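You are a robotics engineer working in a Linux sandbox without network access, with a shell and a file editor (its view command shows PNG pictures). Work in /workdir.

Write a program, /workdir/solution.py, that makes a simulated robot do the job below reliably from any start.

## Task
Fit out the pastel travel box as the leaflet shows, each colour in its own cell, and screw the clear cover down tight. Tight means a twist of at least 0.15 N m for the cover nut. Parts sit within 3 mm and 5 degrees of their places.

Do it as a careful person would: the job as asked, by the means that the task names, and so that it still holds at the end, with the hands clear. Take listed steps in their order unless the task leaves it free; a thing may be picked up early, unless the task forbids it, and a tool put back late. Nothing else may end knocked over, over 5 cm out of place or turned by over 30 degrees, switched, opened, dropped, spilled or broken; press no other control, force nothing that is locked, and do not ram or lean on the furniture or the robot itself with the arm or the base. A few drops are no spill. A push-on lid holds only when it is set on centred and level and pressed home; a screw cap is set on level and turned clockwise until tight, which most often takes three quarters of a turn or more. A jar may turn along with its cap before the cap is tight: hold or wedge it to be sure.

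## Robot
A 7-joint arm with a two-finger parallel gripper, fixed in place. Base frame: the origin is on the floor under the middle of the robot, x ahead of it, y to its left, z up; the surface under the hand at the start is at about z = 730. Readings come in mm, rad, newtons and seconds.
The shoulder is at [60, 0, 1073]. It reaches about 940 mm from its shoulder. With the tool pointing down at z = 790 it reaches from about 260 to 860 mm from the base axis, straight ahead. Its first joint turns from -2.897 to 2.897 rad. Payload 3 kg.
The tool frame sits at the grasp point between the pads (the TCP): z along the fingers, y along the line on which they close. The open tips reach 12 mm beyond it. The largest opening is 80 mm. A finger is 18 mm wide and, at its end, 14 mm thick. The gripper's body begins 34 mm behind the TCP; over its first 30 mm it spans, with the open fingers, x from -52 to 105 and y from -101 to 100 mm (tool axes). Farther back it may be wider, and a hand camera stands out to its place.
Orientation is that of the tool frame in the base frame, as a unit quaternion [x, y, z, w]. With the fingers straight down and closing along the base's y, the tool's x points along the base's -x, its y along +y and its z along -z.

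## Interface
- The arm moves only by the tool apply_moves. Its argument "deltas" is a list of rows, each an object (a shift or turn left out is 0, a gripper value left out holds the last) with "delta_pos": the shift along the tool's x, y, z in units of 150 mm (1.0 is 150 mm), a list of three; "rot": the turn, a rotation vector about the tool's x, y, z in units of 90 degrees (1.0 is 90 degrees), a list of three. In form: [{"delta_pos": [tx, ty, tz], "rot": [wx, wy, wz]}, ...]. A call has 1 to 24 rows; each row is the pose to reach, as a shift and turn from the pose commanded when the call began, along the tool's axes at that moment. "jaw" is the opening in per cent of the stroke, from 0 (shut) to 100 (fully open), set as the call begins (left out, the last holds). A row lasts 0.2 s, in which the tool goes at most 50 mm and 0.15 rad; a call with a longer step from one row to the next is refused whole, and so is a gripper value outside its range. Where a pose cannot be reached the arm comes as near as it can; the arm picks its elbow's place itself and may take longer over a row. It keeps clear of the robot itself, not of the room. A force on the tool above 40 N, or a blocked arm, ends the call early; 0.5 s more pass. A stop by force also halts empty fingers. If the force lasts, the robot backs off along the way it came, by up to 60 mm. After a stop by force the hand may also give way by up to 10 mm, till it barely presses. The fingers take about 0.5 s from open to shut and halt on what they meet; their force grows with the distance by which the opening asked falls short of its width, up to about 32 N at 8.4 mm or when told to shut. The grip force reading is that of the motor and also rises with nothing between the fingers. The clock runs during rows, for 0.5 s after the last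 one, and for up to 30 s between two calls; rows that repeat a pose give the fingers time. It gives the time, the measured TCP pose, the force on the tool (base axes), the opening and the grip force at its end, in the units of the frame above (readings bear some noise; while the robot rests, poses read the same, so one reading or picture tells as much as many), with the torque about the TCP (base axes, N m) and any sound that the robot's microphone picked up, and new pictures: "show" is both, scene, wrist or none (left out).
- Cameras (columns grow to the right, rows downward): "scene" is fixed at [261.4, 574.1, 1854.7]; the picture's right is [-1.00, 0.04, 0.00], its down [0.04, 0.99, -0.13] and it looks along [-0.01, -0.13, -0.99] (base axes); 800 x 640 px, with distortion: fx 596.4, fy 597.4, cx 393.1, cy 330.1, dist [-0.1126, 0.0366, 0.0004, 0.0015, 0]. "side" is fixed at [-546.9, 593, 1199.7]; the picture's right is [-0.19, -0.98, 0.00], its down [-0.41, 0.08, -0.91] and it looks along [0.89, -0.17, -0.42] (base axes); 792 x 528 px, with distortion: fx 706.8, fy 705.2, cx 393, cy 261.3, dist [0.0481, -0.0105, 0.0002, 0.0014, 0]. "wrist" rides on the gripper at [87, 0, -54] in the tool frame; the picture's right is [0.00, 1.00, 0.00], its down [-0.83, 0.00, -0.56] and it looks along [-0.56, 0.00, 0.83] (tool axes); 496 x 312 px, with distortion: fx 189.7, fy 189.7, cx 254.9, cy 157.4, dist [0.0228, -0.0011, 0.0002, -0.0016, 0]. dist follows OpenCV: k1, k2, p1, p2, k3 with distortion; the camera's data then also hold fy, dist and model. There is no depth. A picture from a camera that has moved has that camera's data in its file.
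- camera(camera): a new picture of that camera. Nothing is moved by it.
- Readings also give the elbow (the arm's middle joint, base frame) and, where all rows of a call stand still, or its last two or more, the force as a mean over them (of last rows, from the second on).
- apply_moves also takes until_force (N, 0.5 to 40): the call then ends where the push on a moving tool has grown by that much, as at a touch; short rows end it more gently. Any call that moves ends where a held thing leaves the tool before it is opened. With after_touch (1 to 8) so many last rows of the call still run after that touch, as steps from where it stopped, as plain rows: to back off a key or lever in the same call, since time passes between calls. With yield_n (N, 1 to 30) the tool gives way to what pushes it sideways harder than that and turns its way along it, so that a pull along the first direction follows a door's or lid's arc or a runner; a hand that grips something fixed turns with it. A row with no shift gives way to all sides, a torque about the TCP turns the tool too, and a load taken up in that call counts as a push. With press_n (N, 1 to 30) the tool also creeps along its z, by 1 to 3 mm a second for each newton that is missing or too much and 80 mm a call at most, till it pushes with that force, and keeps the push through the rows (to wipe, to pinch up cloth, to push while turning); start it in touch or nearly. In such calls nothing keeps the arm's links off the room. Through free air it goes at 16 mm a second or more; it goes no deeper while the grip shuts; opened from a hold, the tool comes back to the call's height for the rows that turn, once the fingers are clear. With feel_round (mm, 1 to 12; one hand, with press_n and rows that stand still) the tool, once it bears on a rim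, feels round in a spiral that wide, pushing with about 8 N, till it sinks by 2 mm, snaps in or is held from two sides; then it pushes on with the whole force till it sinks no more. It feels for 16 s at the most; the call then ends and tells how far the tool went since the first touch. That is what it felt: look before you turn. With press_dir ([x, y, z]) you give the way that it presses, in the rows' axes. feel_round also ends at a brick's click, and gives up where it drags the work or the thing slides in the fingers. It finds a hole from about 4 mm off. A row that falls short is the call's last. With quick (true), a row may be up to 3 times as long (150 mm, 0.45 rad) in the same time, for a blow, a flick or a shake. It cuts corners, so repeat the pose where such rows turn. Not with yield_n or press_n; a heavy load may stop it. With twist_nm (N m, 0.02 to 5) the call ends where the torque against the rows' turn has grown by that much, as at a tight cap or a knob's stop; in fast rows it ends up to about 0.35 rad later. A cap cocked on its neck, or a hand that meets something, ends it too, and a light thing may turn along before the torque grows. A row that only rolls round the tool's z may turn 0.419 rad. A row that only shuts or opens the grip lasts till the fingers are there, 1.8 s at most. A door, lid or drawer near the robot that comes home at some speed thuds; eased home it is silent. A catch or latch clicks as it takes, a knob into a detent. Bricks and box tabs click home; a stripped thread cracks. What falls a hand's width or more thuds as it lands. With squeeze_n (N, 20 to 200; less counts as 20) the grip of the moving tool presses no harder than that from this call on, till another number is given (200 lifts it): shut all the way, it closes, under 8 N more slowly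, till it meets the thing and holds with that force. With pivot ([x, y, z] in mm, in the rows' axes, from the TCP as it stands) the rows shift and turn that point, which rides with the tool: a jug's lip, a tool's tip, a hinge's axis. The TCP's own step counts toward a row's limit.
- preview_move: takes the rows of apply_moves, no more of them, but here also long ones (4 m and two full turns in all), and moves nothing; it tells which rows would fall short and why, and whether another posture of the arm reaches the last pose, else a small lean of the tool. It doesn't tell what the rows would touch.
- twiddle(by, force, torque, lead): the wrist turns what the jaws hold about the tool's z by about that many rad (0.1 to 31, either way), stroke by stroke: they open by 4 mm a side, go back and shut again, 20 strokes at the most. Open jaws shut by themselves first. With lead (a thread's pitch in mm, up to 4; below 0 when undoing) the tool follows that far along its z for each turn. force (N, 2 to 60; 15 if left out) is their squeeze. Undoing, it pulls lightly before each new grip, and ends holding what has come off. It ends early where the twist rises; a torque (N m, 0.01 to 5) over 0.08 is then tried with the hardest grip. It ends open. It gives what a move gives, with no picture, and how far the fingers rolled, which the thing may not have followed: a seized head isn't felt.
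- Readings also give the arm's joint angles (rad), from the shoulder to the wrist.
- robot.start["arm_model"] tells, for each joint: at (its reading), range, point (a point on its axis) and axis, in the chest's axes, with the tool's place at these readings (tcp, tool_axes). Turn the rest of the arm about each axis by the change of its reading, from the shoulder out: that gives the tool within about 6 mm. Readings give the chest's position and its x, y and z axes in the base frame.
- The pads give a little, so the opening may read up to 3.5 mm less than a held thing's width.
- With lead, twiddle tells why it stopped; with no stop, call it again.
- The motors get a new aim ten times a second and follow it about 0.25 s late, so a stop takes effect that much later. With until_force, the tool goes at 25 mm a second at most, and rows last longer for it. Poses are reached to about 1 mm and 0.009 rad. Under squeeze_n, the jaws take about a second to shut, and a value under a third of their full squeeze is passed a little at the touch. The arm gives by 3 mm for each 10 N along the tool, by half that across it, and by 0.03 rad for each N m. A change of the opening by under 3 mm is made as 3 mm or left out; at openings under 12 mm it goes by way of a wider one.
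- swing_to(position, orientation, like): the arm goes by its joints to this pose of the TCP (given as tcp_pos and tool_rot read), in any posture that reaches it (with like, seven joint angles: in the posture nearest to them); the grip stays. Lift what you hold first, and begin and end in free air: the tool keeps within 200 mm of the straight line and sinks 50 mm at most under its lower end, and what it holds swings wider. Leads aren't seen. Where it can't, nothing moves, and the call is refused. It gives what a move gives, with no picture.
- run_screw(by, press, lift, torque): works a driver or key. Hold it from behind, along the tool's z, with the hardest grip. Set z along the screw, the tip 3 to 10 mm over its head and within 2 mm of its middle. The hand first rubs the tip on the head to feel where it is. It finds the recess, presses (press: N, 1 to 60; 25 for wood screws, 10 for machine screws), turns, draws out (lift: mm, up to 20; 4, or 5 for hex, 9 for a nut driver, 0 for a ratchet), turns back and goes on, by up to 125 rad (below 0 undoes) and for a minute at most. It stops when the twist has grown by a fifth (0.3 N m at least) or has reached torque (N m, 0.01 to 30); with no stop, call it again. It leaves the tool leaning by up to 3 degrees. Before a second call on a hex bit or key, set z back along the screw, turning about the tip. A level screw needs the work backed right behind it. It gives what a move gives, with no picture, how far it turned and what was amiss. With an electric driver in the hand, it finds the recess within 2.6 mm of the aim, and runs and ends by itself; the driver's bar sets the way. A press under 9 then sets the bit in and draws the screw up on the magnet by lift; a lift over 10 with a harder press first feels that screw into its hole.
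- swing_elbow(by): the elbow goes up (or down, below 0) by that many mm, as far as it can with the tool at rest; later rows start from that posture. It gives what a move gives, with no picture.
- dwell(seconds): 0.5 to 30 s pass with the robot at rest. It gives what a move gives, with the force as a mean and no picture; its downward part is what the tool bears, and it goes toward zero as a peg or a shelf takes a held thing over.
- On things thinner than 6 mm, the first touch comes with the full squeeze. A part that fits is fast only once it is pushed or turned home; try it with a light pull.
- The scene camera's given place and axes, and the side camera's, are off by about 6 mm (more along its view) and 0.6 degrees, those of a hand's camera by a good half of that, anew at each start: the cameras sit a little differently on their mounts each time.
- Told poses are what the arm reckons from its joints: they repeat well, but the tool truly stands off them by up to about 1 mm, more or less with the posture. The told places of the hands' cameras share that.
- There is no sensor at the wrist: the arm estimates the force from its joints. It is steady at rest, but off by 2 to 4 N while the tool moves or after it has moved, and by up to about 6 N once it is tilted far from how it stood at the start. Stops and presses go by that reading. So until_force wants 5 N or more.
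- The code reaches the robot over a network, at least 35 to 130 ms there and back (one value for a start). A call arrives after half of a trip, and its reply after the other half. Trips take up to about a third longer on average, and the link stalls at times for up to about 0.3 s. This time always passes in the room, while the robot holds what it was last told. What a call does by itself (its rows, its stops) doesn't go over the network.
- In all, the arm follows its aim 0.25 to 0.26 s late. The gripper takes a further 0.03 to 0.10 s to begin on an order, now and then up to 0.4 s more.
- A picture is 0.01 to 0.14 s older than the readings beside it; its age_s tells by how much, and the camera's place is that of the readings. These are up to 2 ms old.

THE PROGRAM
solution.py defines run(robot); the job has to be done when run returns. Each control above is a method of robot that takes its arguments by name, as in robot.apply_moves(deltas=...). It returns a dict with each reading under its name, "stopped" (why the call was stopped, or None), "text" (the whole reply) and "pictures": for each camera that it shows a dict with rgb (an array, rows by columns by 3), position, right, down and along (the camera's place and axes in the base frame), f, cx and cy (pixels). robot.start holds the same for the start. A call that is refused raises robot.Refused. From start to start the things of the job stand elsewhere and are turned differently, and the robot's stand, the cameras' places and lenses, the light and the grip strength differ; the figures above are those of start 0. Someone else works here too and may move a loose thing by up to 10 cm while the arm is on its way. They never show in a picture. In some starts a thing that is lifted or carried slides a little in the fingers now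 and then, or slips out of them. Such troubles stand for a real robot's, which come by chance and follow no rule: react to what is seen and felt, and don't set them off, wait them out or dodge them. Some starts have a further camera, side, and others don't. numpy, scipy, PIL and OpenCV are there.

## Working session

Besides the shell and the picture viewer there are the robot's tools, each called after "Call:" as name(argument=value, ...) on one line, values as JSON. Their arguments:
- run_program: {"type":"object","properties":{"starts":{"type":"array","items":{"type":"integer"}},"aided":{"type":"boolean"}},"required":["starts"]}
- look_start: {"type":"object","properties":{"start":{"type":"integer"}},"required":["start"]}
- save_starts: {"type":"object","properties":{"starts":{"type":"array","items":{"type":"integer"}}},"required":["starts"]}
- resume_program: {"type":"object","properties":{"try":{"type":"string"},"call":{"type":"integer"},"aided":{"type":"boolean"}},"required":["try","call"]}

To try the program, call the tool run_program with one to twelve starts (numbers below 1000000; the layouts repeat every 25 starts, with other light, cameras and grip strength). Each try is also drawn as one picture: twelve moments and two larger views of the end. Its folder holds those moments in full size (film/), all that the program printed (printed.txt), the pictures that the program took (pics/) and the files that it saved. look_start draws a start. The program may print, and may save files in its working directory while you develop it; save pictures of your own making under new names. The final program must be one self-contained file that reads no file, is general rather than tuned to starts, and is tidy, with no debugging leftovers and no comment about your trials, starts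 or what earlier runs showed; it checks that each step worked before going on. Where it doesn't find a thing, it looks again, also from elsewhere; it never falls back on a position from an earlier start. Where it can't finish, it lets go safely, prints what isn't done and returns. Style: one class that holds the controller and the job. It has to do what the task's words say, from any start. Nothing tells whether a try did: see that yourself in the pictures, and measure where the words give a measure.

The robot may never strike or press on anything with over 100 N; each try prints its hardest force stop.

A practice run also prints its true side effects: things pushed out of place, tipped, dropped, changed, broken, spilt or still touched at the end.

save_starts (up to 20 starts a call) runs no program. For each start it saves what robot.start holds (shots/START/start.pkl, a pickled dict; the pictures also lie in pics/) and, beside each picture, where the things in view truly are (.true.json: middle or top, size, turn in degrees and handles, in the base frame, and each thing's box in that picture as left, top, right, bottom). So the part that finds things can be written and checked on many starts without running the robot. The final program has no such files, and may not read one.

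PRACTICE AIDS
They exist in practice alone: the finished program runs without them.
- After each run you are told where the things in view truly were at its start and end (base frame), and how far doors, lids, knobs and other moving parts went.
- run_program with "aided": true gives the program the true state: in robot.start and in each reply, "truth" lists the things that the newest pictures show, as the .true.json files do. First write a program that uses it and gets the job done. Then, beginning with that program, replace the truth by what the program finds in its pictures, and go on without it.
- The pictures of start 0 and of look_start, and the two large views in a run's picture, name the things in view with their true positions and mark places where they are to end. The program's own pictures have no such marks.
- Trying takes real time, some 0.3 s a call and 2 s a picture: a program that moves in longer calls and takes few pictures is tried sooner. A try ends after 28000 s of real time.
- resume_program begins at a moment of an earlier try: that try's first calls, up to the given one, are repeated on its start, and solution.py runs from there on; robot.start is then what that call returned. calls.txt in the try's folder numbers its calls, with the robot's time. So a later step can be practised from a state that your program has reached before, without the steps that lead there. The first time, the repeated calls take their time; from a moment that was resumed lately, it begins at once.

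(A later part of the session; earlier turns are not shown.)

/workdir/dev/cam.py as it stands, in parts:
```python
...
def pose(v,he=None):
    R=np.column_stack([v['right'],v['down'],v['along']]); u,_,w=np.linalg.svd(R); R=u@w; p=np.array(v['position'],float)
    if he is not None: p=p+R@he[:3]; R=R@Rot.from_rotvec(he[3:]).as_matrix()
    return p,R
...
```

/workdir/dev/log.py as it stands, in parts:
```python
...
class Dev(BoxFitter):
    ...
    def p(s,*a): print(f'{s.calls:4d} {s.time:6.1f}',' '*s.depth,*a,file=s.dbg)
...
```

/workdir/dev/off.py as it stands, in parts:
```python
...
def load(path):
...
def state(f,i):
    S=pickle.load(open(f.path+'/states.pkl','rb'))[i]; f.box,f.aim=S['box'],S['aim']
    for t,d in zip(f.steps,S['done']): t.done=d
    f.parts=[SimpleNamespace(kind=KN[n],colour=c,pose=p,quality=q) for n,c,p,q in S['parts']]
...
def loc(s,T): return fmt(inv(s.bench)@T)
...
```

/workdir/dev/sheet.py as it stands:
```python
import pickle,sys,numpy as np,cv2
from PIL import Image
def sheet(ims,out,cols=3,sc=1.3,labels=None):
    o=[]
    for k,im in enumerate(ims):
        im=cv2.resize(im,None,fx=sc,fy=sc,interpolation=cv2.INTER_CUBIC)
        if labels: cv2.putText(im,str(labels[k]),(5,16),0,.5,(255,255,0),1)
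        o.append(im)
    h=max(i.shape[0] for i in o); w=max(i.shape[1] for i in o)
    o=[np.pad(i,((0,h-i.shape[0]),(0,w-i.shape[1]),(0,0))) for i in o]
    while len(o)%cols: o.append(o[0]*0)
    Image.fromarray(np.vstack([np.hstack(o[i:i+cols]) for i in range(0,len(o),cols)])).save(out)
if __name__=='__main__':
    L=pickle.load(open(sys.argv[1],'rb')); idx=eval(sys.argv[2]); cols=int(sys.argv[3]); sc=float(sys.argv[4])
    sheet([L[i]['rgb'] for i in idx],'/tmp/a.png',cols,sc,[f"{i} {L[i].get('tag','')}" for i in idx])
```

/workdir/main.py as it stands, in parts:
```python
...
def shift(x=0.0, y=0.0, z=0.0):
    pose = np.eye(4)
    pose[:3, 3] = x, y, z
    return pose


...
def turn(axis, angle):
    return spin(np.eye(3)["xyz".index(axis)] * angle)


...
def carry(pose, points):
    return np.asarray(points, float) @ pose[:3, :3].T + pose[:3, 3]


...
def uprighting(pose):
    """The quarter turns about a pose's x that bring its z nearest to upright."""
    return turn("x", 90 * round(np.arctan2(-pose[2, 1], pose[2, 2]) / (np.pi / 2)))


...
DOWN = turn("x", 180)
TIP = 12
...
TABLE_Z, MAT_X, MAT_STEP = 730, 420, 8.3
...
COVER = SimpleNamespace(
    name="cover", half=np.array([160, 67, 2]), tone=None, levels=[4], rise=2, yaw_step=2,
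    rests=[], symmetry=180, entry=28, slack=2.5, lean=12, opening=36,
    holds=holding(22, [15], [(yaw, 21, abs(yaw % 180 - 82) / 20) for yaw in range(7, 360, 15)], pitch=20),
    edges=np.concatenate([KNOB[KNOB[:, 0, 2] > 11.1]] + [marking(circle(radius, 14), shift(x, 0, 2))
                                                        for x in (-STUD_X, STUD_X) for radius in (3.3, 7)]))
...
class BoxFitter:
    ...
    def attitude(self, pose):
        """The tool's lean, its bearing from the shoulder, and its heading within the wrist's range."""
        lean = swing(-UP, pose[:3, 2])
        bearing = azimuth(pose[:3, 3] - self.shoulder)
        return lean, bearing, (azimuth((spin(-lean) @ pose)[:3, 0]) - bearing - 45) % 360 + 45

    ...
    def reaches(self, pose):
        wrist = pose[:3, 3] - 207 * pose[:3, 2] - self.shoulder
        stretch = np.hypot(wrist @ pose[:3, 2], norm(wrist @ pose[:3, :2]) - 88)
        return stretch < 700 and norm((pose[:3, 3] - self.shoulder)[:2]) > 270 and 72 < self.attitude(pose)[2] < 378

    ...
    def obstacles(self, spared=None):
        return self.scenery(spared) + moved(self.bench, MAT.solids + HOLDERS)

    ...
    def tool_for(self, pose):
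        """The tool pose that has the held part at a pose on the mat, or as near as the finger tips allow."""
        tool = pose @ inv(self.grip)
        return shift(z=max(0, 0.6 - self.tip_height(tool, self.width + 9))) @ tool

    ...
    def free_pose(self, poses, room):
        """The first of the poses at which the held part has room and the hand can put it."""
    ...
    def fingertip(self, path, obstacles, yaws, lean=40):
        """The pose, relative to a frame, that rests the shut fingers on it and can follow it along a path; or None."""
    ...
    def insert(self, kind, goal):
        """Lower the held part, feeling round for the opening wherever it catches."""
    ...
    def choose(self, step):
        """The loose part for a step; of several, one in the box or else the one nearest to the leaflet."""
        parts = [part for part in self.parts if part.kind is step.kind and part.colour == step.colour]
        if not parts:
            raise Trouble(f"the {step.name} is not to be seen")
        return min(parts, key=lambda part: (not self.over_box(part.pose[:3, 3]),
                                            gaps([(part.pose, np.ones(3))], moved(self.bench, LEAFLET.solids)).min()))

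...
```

Call:
run_program(starts=[96,100,109,112,122,104,83,85,86,98], aided=true)

```text
start 96: the program ran to its end; ended at 1732 s after 1216 calls; force stops 0; side effects: none; picture: runs/055_start96/film.png
truly, at the start (base frame, mm): pastel travel box middle [500.0, 387.0, 764.0], turned -45.0 degrees; short divider middle [380.0, 636.0, 747.0], turned -59.0 degrees; short divider middle [556.0, 511.0, 747.0], turned -45.0 degrees; short divider middle [570.0, 191.0, 747.0], turned -128.0 degrees; long divider middle [397.0, 284.0, 747.0], turned -45.0 degrees; long divider middle [423.0, 310.0, 747.0], turned -45.0 degrees; jumbo pastel middle [238.0, 432.0, 748.0], turned -27.0 degrees; jumbo pastel middle [184.0, 771.0, 739.0], turned -53.0 degrees; jumbo pastel middle [133.0, 626.0, 746.0], turned 148.0 degrees; jumbo pastel middle [165.0, 686.0, 739.0], turned -145.0 degrees; jumbo pastel middle [173.0, 529.0, 748.0], turned -19.0 degrees; jumbo pastel middle [328.0, 629.0, 748.0], turned -48.0 degrees; jumbo pastel middle [223.0, 614.0, 748.0], turned -133.0 degrees; jumbo pastel middle [280.0, 747.0, 748.0], turned 77.0 degrees; jumbo pastel middle [363.0, 544.0, 748.0], turned 169.0 degrees; jumbo pastel middle [368.0, 726.0, 748.0], turned -126.0 degrees
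truly, at the end (base frame, mm): pastel travel box middle [504.0, 388.0, 764.0], turned -45.0 degrees; short divider middle [512.0, 395.0, 755.0], turned -135.0 degrees; short divider middle [467.0, 441.0, 755.0], turned 45.0 degrees; short divider middle [557.0, 350.0, 755.0], turned -135.0 degrees; long divider middle [498.0, 382.0, 755.0], turned -45.0 degrees; long divider middle [525.0, 408.0, 755.0], turned -45.0 degrees; jumbo pastel middle [472.0, 490.0, 756.0], turned -45.0 degrees; jumbo pastel middle [517.0, 444.0, 756.0], turned -45.0 degrees; jumbo pastel middle [561.0, 399.0, 756.0], turned 134.0 degrees; jumbo pastel middle [605.0, 354.0, 756.0], turned 135.0 degrees; jumbo pastel middle [445.0, 463.0, 756.0], turned -45.0 degrees; jumbo pastel middle [490.0, 418.0, 756.0], turned -45.0 degrees; jumbo pastel middle [534.0, 372.0, 756.0], turned 134.0 degrees; jumbo pastel middle [580.0, 326.0, 756.0], turned -45.0 degrees; jumbo pastel middle [417.0, 437.0, 756.0], turned 134.0 degrees; jumbo pastel middle [462.0, 391.0, 756.0], turned 135.0 degrees
The box is fitted out and both nuts are tight.
done 20 real 2374

start 100: the program ran to its end; ended at 1726 s after 788 calls; force stops 3, the hardest at 40 N; side effects: none; picture: runs/055_start100/film.png
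truly, at the start (base frame, mm): pastel travel box middle [429.0, 387.0, 764.0], turned -45.0 degrees; short divider middle [203.0, 771.0, 745.0], turned 126.0 degrees; short divider middle [448.0, 571.0, 747.0], turned -45.0 degrees; short divider middle [593.0, 404.0, 747.0], turned -45.0 degrees; long divider middle [327.0, 284.0, 747.0], turned -45.0 degrees; long divider middle [352.0, 310.0, 747.0], turned -45.0 degrees; jumbo pastel middle [215.0, 587.0, 748.0], turned -46.0 degrees; jumbo pastel middle [98.0, 517.0, 748.0], turned 58.0 degrees; jumbo pastel middle [150.0, 436.0, 748.0], turned 30.0 degrees; jumbo pastel middle [122.0, 667.0, 748.0], turned -89.0 degrees; jumbo pastel middle [51.0, 560.0, 748.0], turned 67.0 degrees; jumbo pastel middle [375.0, 713.0, 748.0], turned -93.0 degrees; jumbo pastel middle [175.0, 634.0, 748.0], turned 51.0 degrees; jumbo pastel middle [315.0, 571.0, 748.0], turned -49.0 degrees; jumbo pastel middle [186.0, 525.0, 748.0], turned -101.0 degrees; jumbo pastel middle [273.0, 696.0, 748.0], turned -106.0 degrees
truly, at the end (base frame, mm): pastel travel box middle [430.0, 389.0, 764.0], turned -45.0 degrees; short divider middle [484.0, 351.0, 755.0], turned 45.0 degrees; short divider middle [392.0, 442.0, 755.0], turned -135.0 degrees; short divider middle [438.0, 396.0, 755.0], turned 45.0 degrees; long divider middle [327.0, 284.0, 747.0], turned -45.0 degrees; long divider middle [698.0, 117.0, 741.0], turned -138.0 degrees; jumbo pastel middle [215.0, 587.0, 748.0], turned -46.0 degrees; jumbo pastel middle [98.0, 517.0, 748.0], turned 58.0 degrees; jumbo pastel middle [150.0, 436.0, 748.0], turned 30.0 degrees; jumbo pastel middle [122.0, 667.0, 748.0], turned -89.0 degrees; jumbo pastel middle [51.0, 560.0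, 748.0], turned 67.0 degrees; jumbo pastel middle [375.0, 713.0, 748.0], turned -93.0 degrees; jumbo pastel middle [175.0, 634.0, 748.0], turned 51.0 degrees; jumbo pastel middle [315.0, 571.0, 748.0], turned -49.0 degrees; jumbo pastel middle [186.0, 525.0, 748.0], turned -101.0 degrees; jumbo pastel middle [273.0, 696.0, 748.0], turned -106.0 degrees
Stopped: there is no good grip on the long divider. Not done: long divider, long divider, yellow pastel, orange pastel, red pastel, pink pastel, green pastel, teal pastel, blue pastel, purple pastel, white pastel, grey pastel, brown pastel, black pastel, cover, nut, nut
done 3 real 2930

start 109: the program ran to its end; ended at 1712 s after 1070 calls; force stops 1, the hardest at 40 N; side effects: none; picture: runs/055_start109/film.png
truly, at the start (base frame, mm): pastel travel box middle [442.0, 446.0, 764.0], turned -45.0 degrees; short divider middle [391.0, 678.0, 747.0], turned -45.0 degrees; short divider middle [499.0, 570.0, 747.0], turned -45.0 degrees; short divider middle [606.0, 462.0, 747.0], turned -45.0 degrees; long divider middle [306.0, 334.0, 747.0], turned 129.0 degrees; long divider middle [365.0, 369.0, 747.0], turned -45.0 degrees; jumbo pastel middle [71.0, 764.0, 739.0], turned 91.0 degrees; jumbo pastel middle [134.0, 551.0, 748.0], turned 11.0 degrees; jumbo pastel middle [286.0, 588.0, 748.0], turned -51.0 degrees; jumbo pastel middle [86.0, 592.0, 748.0], turned 13.0 degrees; jumbo pastel middle [157.0, 708.0, 748.0], turned -24.0 degrees; jumbo pastel middle [218.0, 820.0, 748.0], turned -14.0 degrees; jumbo pastel middle [35.0, 705.0, 739.0], turned -1.0 degrees; jumbo pastel middle [382.0, 768.0, 748.0], turned -56.0 degrees; jumbo pastel middle [214.0, 539.0, 748.0],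 turned 50.0 degrees; jumbo pastel middle [285.0, 707.0, 748.0], turned -41.0 degrees
truly, at the end (base frame, mm): pastel travel box middle [443.0, 447.0, 764.0], turned -45.0 degrees; short divider middle [405.0, 500.0, 755.0], turned -135.0 degrees; short divider middle [495.0, 409.0, 755.0], turned -135.0 degrees; short divider middle [450.0, 454.0, 755.0], turned 45.0 degrees; long divider middle [437.0, 441.0, 755.0], turned 135.0 degrees; long divider middle [463.0, 468.0, 755.0], turned -45.0 degrees; jumbo pastel middle [410.0, 549.0, 756.0], turned 135.0 degrees; jumbo pastel middle [454.0, 504.0, 756.0], turned -45.0 degrees; jumbo pastel middle [500.0, 459.0, 756.0], turned -45.0 degrees; jumbo pastel middle [546.0, 413.0, 756.0], turned -45.0 degrees; jumbo pastel middle [383.0, 523.0, 756.0], turned -46.0 degrees; jumbo pastel middle [428.0, 477.0, 756.0], turned 135.0 degrees; jumbo pastel middle [473.0, 432.0, 756.0], turned -45.0 degrees; jumbo pastel middle [519.0, 386.0, 756.0], turned -46.0 degrees; jumbo pastel middle [356.0, 495.0, 756.0], turned -45.0 degrees; jumbo pastel middle [402.0, 451.0, 756.0], turned -46.0 degrees
Stopped: the cover is not to be seen. Not done: cover, nut, nut
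done 17 real 2440

start 112: the program ran to its end; ended at 1702 s after 875 calls; force stops 1, the hardest at 40 N; side effects: none; picture: runs/055_start112/film.png
truly, at the start (base frame, mm): pastel travel box middle [465.0, 422.0, 764.0], turned -45.0 degrees; short divider middle [400.0, 763.0, 747.0], turned -95.0 degrees; short divider middle [521.0, 547.0, 747.0], turned -45.0 degrees; short divider middle [629.0, 439.0, 747.0], turned -45.0 degrees; long divider middle [392.0, 265.0, 747.0], turned 123.0 degrees; long divider middle [387.0, 345.0, 747.0], turned -45.0 degrees; jumbo pastel middle [268.0, 414.0, 748.0], turned -48.0 degrees; jumbo pastel middle [130.0, 794.0, 739.0], turned -49.0 degrees; jumbo pastel middle [333.0, 595.0, 748.0], turned -113.0 degrees; jumbo pastel middle [204.0, 555.0, 748.0], turned 15.0 degrees; jumbo pastel middle [134.0, 525.0, 748.0], turned 176.0 degrees; jumbo pastel middle [363.0, 663.0, 748.0], turned 104.0 degrees; jumbo pastel middle [212.0, 730.0, 748.0], turned -129.0 degrees; jumbo pastel middle [281.0, 762.0, 748.0], turned -144.0 degrees; jumbo pastel middle [49.0, 710.0, 739.0], turned -176.0 degrees; jumbo pastel middle [229.0, 820.0, 739.0], turned -123.0 degrees
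truly, at the end (base frame, mm): pastel travel box middle [478.0, 446.0, 764.0], turned -40.0 degrees; short divider middle [533.0, 413.0, 755.0], turned -130.0 degrees; short divider middle [434.0, 494.0, 755.0], turned 50.0 degrees; short divider middle [484.0, 454.0, 755.0], turned 50.0 degrees; long divider middle [211.0, 620.0, 741.0], turned -165.0 degrees; long divider middle [496.0, 468.0, 755.0], turned -40.0 degrees; jumbo pastel middle [268.0, 414.0, 748.0], turned -48.0 degrees; jumbo pastel middle [130.0, 794.0, 739.0], turned -49.0 degrees; jumbo pastel middle [333.0, 595.0, 748.0], turned -113.0 degrees; jumbo pastel middle [204.0, 555.0, 748.0], turned 15.0 degrees; jumbo pastel middle [134.0, 525.0, 748.0], turned 176.0 degrees; jumbo pastel middle [363.0, 663.0, 748.0], turned 104.0 degrees; jumbo pastel middle [212.0, 730.0, 748.0], turned -129.0 degrees; jumbo pastel middle [281.0, 762.0, 748.0], turned -144.0 degrees; jumbo pastel middle [49.0, 710.0, 739.0], turned -176.0 degrees; jumbo pastel middle [229.0, 820.0, 739.0], turned -123.0 degrees
Stopped: there is no good grip on the long divider. Not done: long divider, yellow pastel, orange pastel, red pastel, pink pastel, green pastel, teal pastel, blue pastel, purple pastel, white pastel, grey pastel, brown pastel, black pastel, cover, nut, nut
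done 4 real 2957

start 122: the program ran to its end; ended at 1896 s after 1146 calls; force stops 0; side effects: none; picture: runs/055_start122/film.png
truly, at the start (base frame, mm): pastel travel box middle [480.0, 414.0, 764.0], turned -45.0 degrees; short divider middle [382.0, 710.0, 747.0], turned -149.0 degrees; short divider middle [536.0, 539.0, 747.0], turned -45.0 degrees; short divider middle [644.0, 431.0, 747.0], turned -45.0 degrees; long divider middle [378.0, 312.0, 747.0], turned -45.0 degrees; long divider middle [403.0, 337.0, 747.0], turned -45.0 degrees; jumbo pastel middle [287.0, 611.0, 748.0], turned 158.0 degrees; jumbo pastel middle [6.0, 651.0, 739.0], turned 131.0 degrees; jumbo pastel middle [74.0, 784.0, 739.0], turned -15.0 degrees; jumbo pastel middle [225.0, 485.0, 748.0], turned -170.0 degrees; jumbo pastel middle [138.0, 545.0, 748.0], turned 108.0 degrees; jumbo pastel middle [285.0, 703.0, 748.0], turned 115.0 degrees; jumbo pastel middle [210.0, 652.0, 748.0], turned -38.0 degrees; jumbo pastel middle [376.0, 625.0, 748.0], turned 81.0 degrees; jumbo pastel middle [109.0, 716.0, 739.0], turned -3.0 degrees; jumbo pastel middle [268.0, 787.0, 748.0], turned 38.0 degrees
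truly, at the end (base frame, mm): pastel travel box middle [482.0, 414.0, 764.0], turned -45.0 degrees; short divider middle [535.0, 376.0, 755.0], turned -135.0 degrees; short divider middle [489.0, 421.0, 755.0], turned -135.0 degrees; short divider middle [444.0, 466.0, 755.0], turned 45.0 degrees; long divider middle [476.0, 408.0, 755.0], turned -45.0 degrees; long divider middle [502.0, 434.0, 755.0], turned -45.0 degrees; jumbo pastel middle [448.0, 516.0, 756.0], turned 135.0 degrees; jumbo pastel middle [493.0, 471.0, 756.0], turned 135.0 degrees; jumbo pastel middle [539.0, 425.0, 756.0], turned -45.0 degrees; jumbo pastel middle [584.0, 380.0, 756.0], turned 135.0 degrees; jumbo pastel middle [421.0, 488.0, 756.0], turned 135.0 degrees; jumbo pastel middle [467.0, 444.0, 756.0], turned 135.0 degrees; jumbo pastel middle [511.0, 399.0, 756.0], turned -45.0 degrees; jumbo pastel middle [558.0, 353.0, 756.0], turned 135.0 degrees; jumbo pastel middle [395.0, 462.0, 756.0], turned -45.0 degrees; jumbo pastel middle [439.0, 417.0, 756.0], turned -45.0 degrees
Stopped: the nut is not where it was. Not done: nut, nut
done 18 real 2846

start 104: the program ran to its end; ended at 1553 s after 720 calls; force stops 0; side effects: none; picture: runs/055_start104/film.png
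truly, at the start (base frame, mm): pastel travel box middle [493.0, -323.0, 764.0], turned -135.0 degrees; short divider middle [917.0, -109.0, 738.0], turned 124.0 degrees; short divider middle [617.0, -380.0, 747.0], turned -135.0 degrees; short divider middle [510.0, -487.0, 747.0], turned -135.0 degrees; long divider middle [390.0, -221.0, 747.0], turned -135.0 degrees; long divider middle [416.0, -246.0, 747.0], turned -135.0 degrees; jumbo pastel middle [861.0, 78.0, 739.0], turned 76.0 degrees; jumbo pastel middle [692.0, -61.0, 748.0], turned 57.0 degrees; jumbo pastel middle [611.0, -130.0, 748.0], turned -8.0 degrees; jumbo pastel middle [697.0, 63.0, 748.0], turned -46.0 degrees; jumbo pastel middle [635.0, 8.0, 748.0], turned 18.0 degrees; jumbo pastel middle [812.0, -269.0, 748.0], turned -39.0 degrees; jumbo pastel middle [579.0, -67.0, 748.0], turned -45.0 degrees; jumbo pastel middle [723.0, -244.0, 748.0], turned -33.0 degrees; jumbo pastel middle [541.0, -111.0, 748.0], turned -108.0 degrees; jumbo pastel middle [846.0, -185.0, 748.0], turned -100.0 degrees
truly, at the end (base frame, mm): pastel travel box middle [493.0, -323.0, 764.0], turned -135.0 degrees; short divider middle [917.0, -109.0, 738.0], turned 124.0 degrees; short divider middle [545.0, -285.0, 755.0], turned -45.0 degrees; short divider middle [776.0, -125.0, 741.0], turned -70.0 degrees; long divider middle [390.0, -221.0, 747.0], turned -135.0 degrees; long divider middle [416.0, -246.0, 747.0], turned -135.0 degrees; jumbo pastel middle [861.0, 78.0, 739.0], turned 76.0 degrees; jumbo pastel middle [692.0, -61.0, 748.0], turned 57.0 degrees; jumbo pastel middle [611.0, -130.0, 748.0], turned -8.0 degrees; jumbo pastel middle [697.0, 64.0, 748.0], turned -46.0 degrees; jumbo pastel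 middle [635.0, 8.0, 748.0], turned 18.0 degrees; jumbo pastel middle [812.0, -269.0, 748.0], turned -39.0 degrees; jumbo pastel middle [579.0, -67.0, 748.0], turned -45.0 degrees; jumbo pastel middle [723.0, -244.0, 748.0], turned -33.0 degrees; jumbo pastel middle [541.0, -111.0, 748.0], turned -108.0 degrees; jumbo pastel middle [846.0, -185.0, 748.0], turned -100.0 degrees
Stopped: there is no good grip on the short divider. Not done: short divider, short divider, long divider, long divider, yellow pastel, orange pastel, red pastel, pink pastel, green pastel, teal pastel, blue pastel, purple pastel, white pastel, grey pastel, brown pastel, black pastel, cover, nut, nut
done 1 real 2834

start 83: the program ran to its end; ended at 1660 s after 1233 calls; force stops 0; side effects: none; picture: runs/055_start83/film.png
truly, at the start (base frame, mm): pastel travel box middle [419.0, 422.0, 764.0], turned -44.0 degrees; short divider middle [363.0, 653.0, 747.0], turned -44.0 degrees; short divider middle [410.0, 571.0, 747.0], turned -39.0 degrees; short divider middle [582.0, 442.0, 747.0], turned -44.0 degrees; long divider middle [320.0, 275.0, 747.0], turned 138.0 degrees; long divider middle [343.0, 343.0, 747.0], turned -44.0 degrees; jumbo pastel middle [96.0, 744.0, 739.0], turned 56.0 degrees; jumbo pastel middle [99.0, 631.0, 748.0], turned -46.0 degrees; jumbo pastel middle [13.0, 576.0, 748.0], turned -61.0 degrees; jumbo pastel middle [1.0, 652.0, 739.0], turned 35.0 degrees; jumbo pastel middle [153.0, 677.0, 748.0], turned 8.0 degrees; jumbo pastel middle [317.0, 624.0, 748.0], turned 83.0 degrees; jumbo pastel middle [197.0, 610.0, 748.0], turned 25.0 degrees; jumbo pastel middle [331.0, 733.0, 748.0], turned -37.0 degrees; jumbo pastel middle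 [234.0, 514.0, 748.0], turned -84.0 degrees; jumbo pastel middle [265.0, 762.0, 748.0], turned 138.0 degrees
truly, at the end (base frame, mm): pastel travel box middle [409.0, 407.0, 764.0], turned -44.0 degrees; short divider middle [370.0, 459.0, 755.0], turned -134.0 degrees; short divider middle [462.0, 370.0, 755.0], turned -134.0 degrees; short divider middle [416.0, 414.0, 755.0], turned 46.0 degrees; long divider middle [403.0, 400.0, 755.0], turned 136.0 degrees; long divider middle [429.0, 428.0, 755.0], turned -44.0 degrees; jumbo pastel middle [373.0, 508.0, 756.0], turned -45.0 degrees; jumbo pastel middle [421.0, 463.0, 756.0], turned -45.0 degrees; jumbo pastel middle [467.0, 418.0, 756.0], turned -44.0 degrees; jumbo pastel middle [512.0, 374.0, 756.0], turned -44.0 degrees; jumbo pastel middle [348.0, 481.0, 756.0], turned -45.0 degrees; jumbo pastel middle [394.0, 435.0, 756.0], turned 136.0 degrees; jumbo pastel middle [439.0, 391.0, 756.0], turned -44.0 degrees; jumbo pastel middle [485.0, 347.0, 756.0], turned -45.0 degrees; jumbo pastel middle [321.0, 454.0, 756.0], turned -44.0 degrees; jumbo pastel middle [368.0, 409.0, 756.0], turned 135.0 degrees
The box is fitted out and both nuts are tight.
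done 20 real 2485

start 85: the program ran to its end; ended at 1313 s after 789 calls; force stops 0; side effects: none; picture: runs/055_start85/film.png
truly, at the start (base frame, mm): pastel travel box middle [577.0, 70.0, 764.0], turned -90.0 degrees; short divider middle [716.0, 367.0, 747.0], turned -137.0 degrees; short divider middle [705.0, 118.0, 747.0], turned -90.0 degrees; short divider middle [705.0, -34.0, 747.0], turned -90.0 degrees; long divider middle [432.0, 70.0, 747.0], turned -90.0 degrees; long divider middle [468.0, 70.0, 747.0], turned -90.0 degrees; jumbo pastel middle [504.0, 449.0, 748.0], turned -32.0 degrees; jumbo pastel middle [493.0, 307.0, 748.0], turned 66.0 degrees; jumbo pastel middle [505.0, 517.0, 739.0], turned -173.0 degrees; jumbo pastel middle [415.0, 243.0, 748.0], turned -162.0 degrees; jumbo pastel middle [561.0, 262.0, 748.0], turned 5.0 degrees; jumbo pastel middle [627.0, 363.0, 748.0], turned -93.0 degrees; jumbo pastel middle [528.0, 576.0, 739.0], turned 73.0 degrees; jumbo pastel middle [627.0, 281.0, 748.0], turned -94.0 degrees; jumbo pastel middle [612.0, 452.0, 748.0], turned 30.0 degrees; jumbo pastel middle [677.0, 450.0, 748.0], turned -59.0 degrees
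truly, at the end (base frame, mm): pastel travel box middle [578.0, 70.0, 764.0], turned -90.0 degrees; short divider middle [588.0, 6.0, 755.0], turned -180.0 degrees; short divider middle [588.0, 134.0, 755.0], turned 0.0 degrees; short divider middle [588.0, 70.0, 755.0], turned 0.0 degrees; long divider middle [569.0, 70.0, 755.0], turned -90.0 degrees; long divider middle [607.0, 70.0, 755.0], turned -90.0 degrees; jumbo pastel middle [626.0, 166.0, 756.0], turned -90.0 degrees; jumbo pastel middle [626.0, 101.0, 756.0], turned 91.0 degrees; jumbo pastel middle [625.0, 39.0, 756.0], turned 90.0 degrees; jumbo pastel middle [625.0, -25.0, 756.0], turned 91.0 degrees; jumbo pastel middle [588.0, 167.0, 756.0], turned -90.0 degrees; jumbo pastel middle [587.0, 103.0, 756.0], turned 90.0 degrees; jumbo pastel middle [587.0, 37.0, 756.0], turned 90.0 degrees; jumbo pastel middle [588.0, -26.0, 756.0], turned -90.0 degrees; jumbo pastel middle [549.0, 165.0, 756.0], turned 90.0 degrees; jumbo pastel middle [586.0, 197.0, 789.0], turned -68.0 degrees
Stopped: the grey pastel is not to be seen. Not done: grey pastel, brown pastel, black pastel, cover, nut, nut
done 14 real 1987

start 86: the program ran to its end; ended at 1696 s after 756 calls; force stops 1, the hardest at 40 N; side effects: none; picture: runs/055_start86/film.png
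truly, at the start (base frame, mm): pastel travel box middle [594.0, 15.0, 764.0], turned -89.0 degrees; short divider middle [696.0, 130.0, 747.0], turned -82.0 degrees; short divider middle [721.0, 64.0, 747.0], turned -89.0 degrees; short divider middle [723.0, -88.0, 747.0], turned -89.0 degrees; long divider middle [449.0, 13.0, 747.0], turned -89.0 degrees; long divider middle [485.0, 13.0, 747.0], turned -89.0 degrees; jumbo pastel middle [581.0, 307.0, 748.0], turned -90.0 degrees; jumbo pastel middle [603.0, 414.0, 748.0], turned -24.0 degrees; jumbo pastel middle [531.0, 286.0, 748.0], turned -154.0 degrees; jumbo pastel middle [449.0, 346.0, 748.0], turned -58.0 degrees; jumbo pastel middle [446.0, 241.0, 748.0], turned 89.0 degrees; jumbo pastel middle [733.0, 320.0, 748.0], turned -139.0 degrees; jumbo pastel middle [451.0, 507.0, 739.0], turned 178.0 degrees; jumbo pastel middle [667.0, 315.0, 748.0], turned -160.0 degrees; jumbo pastel middle [522.0, 225.0, 748.0], turned -85.0 degrees; jumbo pastel middle [692.0, 245.0, 748.0], turned -34.0 degrees
truly, at the end (base frame, mm): pastel travel box middle [574.0, 14.0, 764.0], turned -89.0 degrees; short divider middle [585.0, -50.0, 755.0], turned -179.0 degrees; short divider middle [583.0, 78.0, 755.0], turned 1.0 degrees; short divider middle [584.0, 15.0, 755.0], turned 1.0 degrees; long divider middle [507.0, 7.0, 760.0], turned -89.0 degrees; long divider middle [603.0, 15.0, 755.0], turned -89.0 degrees; jumbo pastel middle [581.0, 307.0, 748.0], turned -90.0 degrees; jumbo pastel middle [603.0, 414.0, 748.0], turned -24.0 degrees; jumbo pastel middle [531.0, 286.0, 748.0], turned -154.0 degrees; jumbo pastel middle [449.0, 346.0, 748.0], turned -58.0 degrees; jumbo pastel middle [446.0, 241.0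, 748.0], turned 89.0 degrees; jumbo pastel middle [733.0, 320.0, 748.0], turned -139.0 degrees; jumbo pastel middle [451.0, 507.0, 739.0], turned 178.0 degrees; jumbo pastel middle [667.0, 315.0, 748.0], turned -160.0 degrees; jumbo pastel middle [512.0, 214.0, 748.0], turned 2.0 degrees; jumbo pastel middle [692.0, 245.0, 748.0], turned -34.0 degrees
Stopped: the hand cannot get at the long divider. Not done: long divider, yellow pastel, orange pastel, red pastel, pink pastel, green pastel, teal pastel, blue pastel, purple pastel, white pastel, grey pastel, brown pastel, black pastel, cover, nut, nut
done 4 real 2981

start 98: the program ran to its end; ended at 2205 s after 1202 calls; force stops 0; side effects: none; picture: runs/055_start98/film.png
truly, at the start (base frame, mm): pastel travel box middle [507.0, 389.0, 764.0], turned -44.0 degrees; short divider middle [453.0, 620.0, 747.0], turned -44.0 degrees; short divider middle [562.0, 514.0, 747.0], turned -44.0 degrees; short divider middle [671.0, 408.0, 747.0], turned -44.0 degrees; long divider middle [406.0, 285.0, 747.0], turned -44.0 degrees; long divider middle [431.0, 311.0, 747.0], turned -44.0 degrees; jumbo pastel middle [268.0, 595.0, 748.0], turned -133.0 degrees; jumbo pastel middle [121.0, 718.0, 739.0], turned 30.0 degrees; jumbo pastel middle [324.0, 524.0, 748.0], turned -44.0 degrees; jumbo pastel middle [115.0, 618.0, 744.0], turned 132.0 degrees; jumbo pastel middle [178.0, 471.0, 748.0], turned 122.0 degrees; jumbo pastel middle [375.0, 591.0, 748.0], turned -4.0 degrees; jumbo pastel middle [208.0, 624.0, 748.0], turned 25.0 degrees; jumbo pastel middle [331.0, 722.0, 748.0], turned -36.0 degrees; jumbo pastel middle [265.0, 469.0, 748.0], turned -158.0 degrees; jumbo pastel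 middle [302.0, 673.0, 748.0], turned 0.0 degrees
truly, at the end (base frame, mm): pastel travel box middle [507.0, 389.0, 764.0], turned -44.0 degrees; short divider middle [514.0, 396.0, 755.0], turned -134.0 degrees; short divider middle [468.0, 441.0, 755.0], turned 46.0 degrees; short divider middle [560.0, 351.0, 755.0], turned 46.0 degrees; long divider middle [501.0, 383.0, 755.0], turned -44.0 degrees; long divider middle [527.0, 410.0, 755.0], turned -44.0 degrees; jumbo pastel middle [472.0, 490.0, 756.0], turned 136.0 degrees; jumbo pastel middle [517.0, 446.0, 756.0], turned -44.0 degrees; jumbo pastel middle [564.0, 400.0, 756.0], turned -44.0 degrees; jumbo pastel middle [610.0, 356.0, 756.0], turned 136.0 degrees; jumbo pastel middle [445.0, 463.0, 756.0], turned 136.0 degrees; jumbo pastel middle [491.0, 419.0, 756.0], turned -44.0 degrees; jumbo pastel middle [537.0, 374.0, 756.0], turned -44.0 degrees; jumbo pastel middle [582.0, 330.0, 756.0], turned 136.0 degrees; jumbo pastel middle [418.0, 436.0, 756.0], turned 136.0 degrees; jumbo pastel middle [465.0, 391.0, 756.0], turned -44.0 degrees
Stopped: the nut is not where it was. Not done: nut, nut
done 18 real 3158
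```

```bash
cd /workdir; for s in 100 104 112 86 109 122 98 85; do d=runs/055_start$s; echo "# $s"; grep -E "FAULT drop|TROUBLE|UNWIND" $d/dbg.txt | grep -v dropped | cut -c1-100 | sed 's/   */ /g' | tail -7; done
```

```text
# 100
 173 358.0 FAULT drop [0.4 -18.5 93.0 | 0.2 p0.1 r0.0]
 296 610.3 TROUBLE there is no good grip on the long divider
 419 882.9 TROUBLE there is no good grip on the long divider
 543 1170.2 TROUBLE there is no good grip on the long divider
 664 1441.0 TROUBLE there is no good grip on the long divider
 786 1723.4 TROUBLE there is no good grip on the long divider
# 104
 104 196.4 TROUBLE the way was cut short (stopped in row 12: the held thing left the tool; the c
 228 465.7 TROUBLE there is no good grip on the short divider
 350 705.0 TROUBLE there is no good grip on the short divider
 473 994.9 TROUBLE there is no good grip on the short divider
 595 1275.6 TROUBLE there is no good grip on the short divider
 718 1550.2 TROUBLE there is no good grip on the short divider
# 112
 77 132.8 FAULT drop [-64.3 0.5 95.9 | 89.9 p-0.3 r-0.0]
 256 431.9 TROUBLE the way was cut short (stopped in row 4: the held thing left the tool; the co
 379 657.4 TROUBLE there is no good grip on the long divider
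 501 915.3 TROUBLE there is no good grip on the long divider
 624 1179.4 TROUBLE there is no good grip on the long divider
 748 1435.0 TROUBLE there is no good grip on the long divider
 872 1697.0 TROUBLE there is no good grip on the long divider
# 86
 200 358.7 FAULT drop [-0.2 -57.3 92.6 | -0.3 p0.0 r0.0]
 263 470.4 TROUBLE the way was cut short (stopped in row 1: the held thing left the tool; the co
 388 741.4 TROUBLE the hand cannot get at the long divider
 510 1077.9 TROUBLE the hand cannot get at the long divider
 632 1383.0 TROUBLE the hand cannot get at the long divider
 754 1690.0 TROUBLE the hand cannot get at the long divider
# 109
 642 1054.8 FAULT drop [-149.9 7.9 104.9 | 1.5 p-0.2 r0.2]
 794 1277.6 FAULT drop [147.7 -1.0 104.8 | 133.5 p-0.1 r-0.1]
 850 1349.8 TROUBLE the cover is not to be seen
 903 1434.6 TROUBLE the cover is not to be seen
 957 1518.1 TROUBLE the cover is not to be seen
1012 1606.5 TROUBLE the cover is not to be seen
1068 1695.0 TROUBLE the cover is not to be seen
# 122
 609 905.8 FAULT drop [32.2 -38.5 109.8 | 179.6 p-0.2 r-0.2]
 749 1110.4 FAULT drop [170.1 11.6 114.0 | -0.0 p-0.0 r-0.1]
 813 1220.1 TROUBLE the fingers met something on their way to the nut
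 882 1352.0 TROUBLE the nut is not where it was
1012 1650.2 TROUBLE there is no good grip on the nut
1075 1760.3 TROUBLE the fingers met something on their way to the nut
1144 1892.4 TROUBLE the nut is not where it was
# 98
 497 764.9 FAULT drop [-146.5 -69.1 105.4 | 24.8 p-0.2 r0.1]
 701 1052.3 FAULT drop [163.7 4.2 114.3 | 27.6 p0.2 r-0.2]
 773 1191.4 TROUBLE the nut is not where it was
 856 1374.5 TROUBLE the nut is not where it was
 969 1645.6 TROUBLE the nut is not where it was
1101 1979.9 TROUBLE there is no good grip on the nut
1200 2201.8 TROUBLE the nut is not where it was
# 85
 285 509.2 TROUBLE the pastel is not where it was
 518 831.4 FAULT drop [-135.5 -0.1 106.4 | 9.6 p0.0 r0.2]
 573 904.2 TROUBLE the grey pastel is not to be seen
 626 999.1 TROUBLE the grey pastel is not to be seen
 680 1096.2 TROUBLE the grey pastel is not to be seen
 733 1193.2 TROUBLE the grey pastel is not to be seen
 787 1289.8 TROUBLE the grey pastel is not to be seen
```

```bash
cd /workdir && f() { sed -n "/^ *$2 /,\$p" runs/055_start$1/dbg.txt | sed 's/stopped in row \([0-9]*\): the force on the tool changed.*/row \1/; s/   */ /g' | grep -v "^ *[0-9]* [0-9.]* \(yellow\|orange\|red\|pink\|green\|teal\|blue\|purple\|white\|grey\|brown\|black\|nut\|cover\|box\|regain\) " | cut -c1-140 | head -$3; echo; }; f 104 104 32; f 100 175 30; f 112 256 26
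```

```text
 104 196.4 STOP [8.2 0.4 107.2 | 81.8 p1.7 r0.0] F [1.3 2.1 1.8] w 0.0 stopped in row 12: the held thing left the tool; the commanded pose i
 104 196.4 TROUBLE the way was cut short (stopped in row 12: the held thing left the tool; the commanded pose is now the measured one)
 104 196.4 == recover
 160 276.0 survey 19 to pic 61
 160 276.0 long divider 0.58 [-0.2 -155.1 8.7 | -0.1 p-0.0 r-0.2]
 160 276.0 long divider 0.57 [-0.2 -119.1 8.5 | -0.0 p-0.0 r-0.1]
 160 276.0 short divider 0.64 [-451.3 138.0 -0.2 | 78.4 p-0.0 r0.1]
 160 276.0 short divider 0.52 [34.4 14.7 23.3 | 68.1 p11.7 r86.8]
 160 276.0 == 1 short divider real 667
 162 308.9 locate [62] [34.4 14.7 23.9 | 68.3 p12.0 r86.0] 0.57
 164 315.6 locate [62, 63] [34.2 14.7 23.7 | 68.2 p11.9 r84.6] 0.59
 168 321.3 take [34.3 12.7 32.7 | -111.7 p-12.0 r4.0] gap 8.2 cost 4.2 direct False t 7.6 w 14.7 [0.8 0.0 9.2 | 180.0 p0.0 r-90.0]
 168 321.3 set down [-340.0 50.0 2.0 | 68.2 p0.0 r90.0]
 170 330.3 STOP [-339.6 51.4 13.0 | -111.7 p-0.1 r0.2] F [0.4 0.7 1.3] w 14.7 row 11
 174 336.4 locate [64] [-340.3 51.6 2.1 | 68.1 p0.0 r90.0] 0.57
 176 354.1 locate [65] [-340.1 51.3 2.3 | 67.8 p0.0 r90.0] 0.54
 178 359.3 locate [65, 66] [-340.4 51.7 2.2 | 67.9 p0.1 r90.0] 0.62
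 182 364.6 take [-340.1 51.3 13.3 | -112.2 p-0.0 r-0.0] gap 1.3 cost 7.4 direct False t 5.6 w 14.7 [0.2 0.0 10.8 | 180.0 p0.0 r-90.0]
 182 364.6 set down [-340.0 50.0 2.0 | 68.0 p0.0 r90.0]
 184 370.1 STOP [-340.3 50.2 12.9 | -112.0 p-0.1 r0.1] F [-0.3 -0.1 2.7] w 14.7 row 11
 188 376.6 locate [67] [-341.1 50.3 2.3 | 68.1 p0.0 r90.0] 0.58
 190 391.5 locate [68] [-340.9 49.9 2.2 | 67.8 p0.0 r90.0] 0.53
 192 395.6 locate [68, 69] [-341.0 50.1 2.2 | 67.8 p0.1 r90.0] 0.61
 196 400.8 take [-340.9 49.9 13.2 | -112.2 p-0.0 r-0.0] gap 1.2 cost 7.5 direct False t 1.7 w 14.7 [-0.1 0.0 11.3 | 180.0 p0.0 r-90.0]
 196 400.8 set down [-340.0 50.0 2.0 | 67.8 p0.0 r90.0]
 202 411.1 locate [70] [-340.8 50.5 2.2 | 67.9 p0.0 r90.0] 0.58
 204 420.3 locate [71] [-340.8 50.8 2.3 | 67.7 p0.0 r90.0] 0.55
 206 424.2 locate [71, 72] [-340.9 51.2 2.3 | 67.8 p0.1 r90.0] 0.62
 210 430.0 take [-340.8 50.8 13.3 | -112.3 p-0.0 r-0.0] gap 1.3 cost 7.5 direct False t 2.9 w 14.7 [0.7 0.0 10.9 | 180.0 p0.0 r-90.0]
 210 430.0 set down [-340.0 50.0 2.0 | 67.8 p0.0 r90.0]
 212 434.7 STOP [-339.4 50.9 13.3 | -112.1 p0.1 r0.1] F [-0.1 0.6 1.2] w 14.7 row 11
 216 440.2 locate [73] [-340.3 50.1 2.2 | 67.8 p0.0 r90.0] 0.58

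 175 360.4 TROUBLE dropped
 175 360.4 == recover
 228 434.3 survey 17 to pic 72
 228 434.3 long divider 0.52 [-0.2 -155.1 8.8 | -0.1 p-0.1 r-0.2]
 228 434.3 long divider 0.47 [-0.5 -27.7 32.4 | 172.9 p-0.2 r-87.1]
 228 434.3 == 3 long divider real 854
 230 467.0 locate [73] [0.0 -27.9 33.1 | 173.1 p0.3 r-89.6] 0.62
 232 472.3 locate [73, 74] [0.0 -27.9 32.8 | 173.1 p0.2 r-88.4] 0.56
 236 477.7 take [-19.6 -24.3 42.1 | -6.9 p-0.3 r6.4] gap 3.1 cost 4.9 direct False t 3.4 w 14.9 [20.3 0.0 8.6 | 180.0 p0.0 r90.0]
 236 477.7 set down [380.0 -10.0 2.0 | 83.0 p0.0 r-90.0]
 238 488.8 STOP [384.0 7.0 13.5 | -97.1 p-0.1 r-0.0] F [-1.2 -0.8 2. ] w 14.9 row 11
 242 493.9 locate [75] [379.3 -7.7 2.3 | 83.1 p0.1 r-90.0] 0.66
 244 501.0 locate [76] [379.1 -8.0 3.5 | 83.2 p-0.0 r-89.2] 0.7
 246 504.5 locate [76, 77] [379.6 -8.0 3.0 | 83.2 p0.1 r-90.0] 0.61
 250 510.1 take [381.6 11.9 14.5 | -96.8 p0.0 r0.8] gap 2.1 cost 6.5 direct False t 1.0 w 14.9 [20.2 0.0 10.8 | 180.0 p0.0 r90.0]
 250 510.1 set down [380.0 -10.0 2.0 | 83.2 p0.0 r-90.0]
 252 518.1 STOP [384.2 6.9 13.6 | -97.0 p-0.1 r-0.1] F [-0.3 -1.3 3. ] w 14.9 row 11
 256 523.1 locate [78] [379.2 -9.2 2.9 | 83.1 p0.3 r-90.0] 0.66
 258 530.2 locate [79] [379.2 -8.9 3.6 | 83.3 p-0.0 r-89.3] 0.71
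 260 533.6 locate [79, 80] [379.6 -9.2 2.8 | 83.2 p0.1 r-90.0] 0.63
 264 539.3 take [381.7 10.9 14.6 | -96.7 p0.0 r0.7] gap 2.2 cost 6.4 direct False t 1.2 w 14.9 [20.2 0.0 11.2 | 180.0 p0.0 r90.0]
 264 539.3 set down [380.0 -10.0 2.0 | 83.2 p0.0 r-90.0]
 266 547.6 STOP [383.9 6.0 13.4 | -97.0 p-0.3 r0.1] F [ 0.5 -0.5 1. ] w 14.9 stopped in row 11: the force on the tool passed its limit at 40
 270 552.5 locate [81] [379.1 -9.9 2.2 | 83.2 p0.1 r-90.0] 0.66
 272 560.1 locate [82] [378.9 -9.6 3.5 | 83.4 p-0.0 r-89.2] 0.71
 274 563.8 locate [82, 83] [379.2 -10.0 2.7 | 83.4 p0.1 r-90.0] 0.63
 278 569.3 take [381.4 10.2 14.5 | -96.6 p0.0 r0.8] gap 2.1 cost 6.6 direct False t 3.3 w 14.9 [20.1 0.0 11.2 | 180.0 p0.0 r90.0]
 278 569.3 set down [380.0 -10.0 2.0 | 83.3 p0.0 r-90.0]
 280 577.7 STOP [383.6 6.0 13.5 | -96.9 p-0.2 r-0.1] F [-0.1 -0.8 3.9] w 14.9 row 11
 284 582.8 locate [84] [378.9 -10.0 2.9 | 83.4 p0.4 r-89.6] 0.65

 256 431.9 STOP [-33.3 -7.8 131.1 | -154.1 p1.2 r-2.8] F [ 0.2 -0.1 -0.3] w 0.0 stopped in row 4: the held thing left the tool; the commande
 256 431.9 TROUBLE the way was cut short (stopped in row 4: the held thing left the tool; the commanded pose is now the measured one)
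 256 431.9 == recover
 311 500.7 survey 16 to pic 106
 311 500.7 long divider 0.62 [-13.2 -35.6 32.2 | 0.0 p0.0 r-89.0]
 311 500.7 == 4 long divider real 951
 313 523.6 locate [107] [-13.0 -35.6 32.2 | 0.0 p-0.2 r-89.4] 0.71
 315 529.2 locate [107, 108] [-13.2 -35.6 32.3 | -0.0 p-0.1 r-88.9] 0.67
 319 534.5 take [-13.0 -35.7 41.2 | 0.0 p-0.2 r-0.6] gap 4.4 cost 4.1 direct False t 7.9 w 15.1 [0.0 0.0 9.3 | 0.0 p0.0 r90.0]
 319 534.5 set down [-320.0 -50.0 2.0 | 60.1 p0.0 r-90.0]
 321 542.8 STOP [-317.7 -47.5 13.4 | 54.8 p0.1 r-0.1] F [-1.2 -0.3 0.7] w 15.1 row 11
 325 552.4 locate [109] [-320.2 -50.5 2.1 | 59.9 p0.0 r-90.0] 0.73
 327 557.5 locate [110] [-320.2 -50.9 2.7 | 59.9 p-0.0 r-90.0] 0.73
 329 562.0 locate [110, 111] [-320.3 -50.9 2.5 | 59.9 p-0.0 r-90.0] 0.71
 333 567.2 take [-320.2 -50.9 13.7 | -120.1 p0.0 r0.0] gap 1.7 cost 6.8 direct False t 6.8 w 15.1 [-0.3 0.0 10.7 | 180.0 p0.0 r90.0]
 333 567.2 set down [-320.0 -50.0 2.0 | 60.1 p0.0 r-90.0]
 335 573.6 STOP [-317.4 -48.2 12.9 | -125.0 p-0.1 r0.2] F [-0.3 -1.5 1. ] w 15.1 row 11
 339 579.8 locate [112] [-319.5 -50.6 2.1 | 60.0 p-0.0 r-90.0] 0.73
 341 585.1 locate [113] [-319.3 -50.8 2.7 | 60.0 p-0.0 r-90.0] 0.73
 343 589.5 locate [113, 114] [-319.5 -50.8 2.4 | 60.0 p-0.0 r-90.0] 0.7
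 347 594.8 take [-319.3 -50.8 13.7 | -120.0 p0.0 r0.0] gap 1.7 cost 6.9 direct False t 6.3 w 15.1 [-0.4 0.0 10.5 | 180.0 p0.0 r90.0]
 347 594.8 set down [-320.0 -50.0 2.0 | 60.0 p0.0 r-90.0]
 349 601.0 STOP [-317.4 -48.0 13.1 | -125.2 p0.1 r0.1] F [-0.2 -1.2 1.8] w 15.1 row 11
 353 607.0 locate [115] [-319.4 -50.3 2.1 | 60.0 p-0.0 r-90.0] 0.73
 355 612.0 locate [116] [-319.5 -50.4 2.7 | 60.0 p-0.0 r-90.0] 0.72
 357 616.2 locate [116, 117] [-319.6 -50.4 2.6 | 60.0 p0.0 r-90.0] 0.71
```

```bash
cd /workdir && cat > /tmp/d.py <<'E'
import sys,re; sys.path.insert(0,'/workdir/dev')
from off import *
for r,i in (('055_start104',2),('055_start100',4),('055_start112',6)):
    f,V=load(r); state(f,i); step=[t for t in f.steps if not t.done][0]; part=f.choose(step); print(r,step.name,loc(f,part.pose), 'shoulder',carry(inv(f.bench),f.shoulder))
    print('  near edges',[(p.colour or p.kind.name,*np.round(carry(inv(f.bench),p.pose[:3,3])[:2]).astype(int).tolist()) for p in f.parts if abs(abs(carry(inv(f.bench),p.pose[:3,3])[0])-440)<(70 if p.kind is not COVER else 200)])
    f.held=part; f.width=15; obstacles=f.obstacles(); span=part.kind.half[0]
    for yaw in (0,180):
        q=uprighting(part.pose); f.grip=inv(q@turn('z',yaw)@shift(0,0,-3)@DOWN@shift(z=-TIP)); down=np.sign(part.pose[2,1])
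        brink = shift(2.5, 0, MAT_STEP + 2) @ turn("z", -90 * down) @ turn("x", 90 * down)
        for side in (-1,1):
            o=''
            for y in np.arange(span - 190, 280 - span, 15):
                wall = f.bench @ shift(side * MAT_X, y, -MAT_STEP) @ turn("z", 90 - 90 * side)
                P=wall@brink; T=f.tool_for(P)
                o+= 'R' if not f.reaches(T) else 'o' if f.free_pose([P],8) is None else 'f' if f.fingertip([wall @ shift(33,0,1.6) @ shift(x) for x in (4, -12)], obstacles, (0, 180), 10) is None else '+'
            print('  ',yaw,side,o,round(f.attitude(T)[2]))
    del f,V
E
python /tmp/d.py
```

```text
055_start104 short divider [34.7 14.8 23.3 | 68.2 p11.7 r86.8] shoulder [  78.6 -544.4  334.7]
  near edges [('short divider', -451, 138), ('cover', 283, 0), ('brown', -445, -26), ('pink', -418, -139), ('nut', 401, -87), ('nut', 415, 70)]
   0 -1 oooooooooooofRRRRRRRRRRR 327
   0 1 oooooooooooooooooooRRRRR 204
   180 -1 oooooooooooofRRRRRRRRRRR 147
   180 1 RRRRRRRRRRRRRRRRRRRRRRRR 384
055_start100 long divider [-0.1 -27.8 32.4 | 172.9 p-0.2 r-87.1] shoulder [  12.5 -544.6  335.2]
  near edges [('cover', 283, 0), ('brown', -451, -111), ('green', -390, -155), ('pink', -414, -29), ('nut', 416, 51), ('nut', 409, -18)]
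   0 -1 oooooooooooRRR 147
   0 1 RRRRRRRRRRRRRR 391
   180 -1 oooooooooooRRR 327
   180 1 ooooooooooooRR 211
055_start112 long divider [-13.2 -35.6 32.2 | -0.0 p0.0 r-89.0] shoulder [  12.  -594.7  334.4]
  near edges [('cover', 283, 0), ('orange', -499, 16), ('blue', -396, 29), ('grey', -447, 105), ('white', -497, -100), ('nut', 388, -48), ('nut', 428, 30)]
   0 -1 ooooooooRRRRRR 149
   0 1 RRRRRRRRRRRRRR 389
   180 -1 ooooooooRRRRRR 329
   180 1 oooooooooRRRRR 209
```

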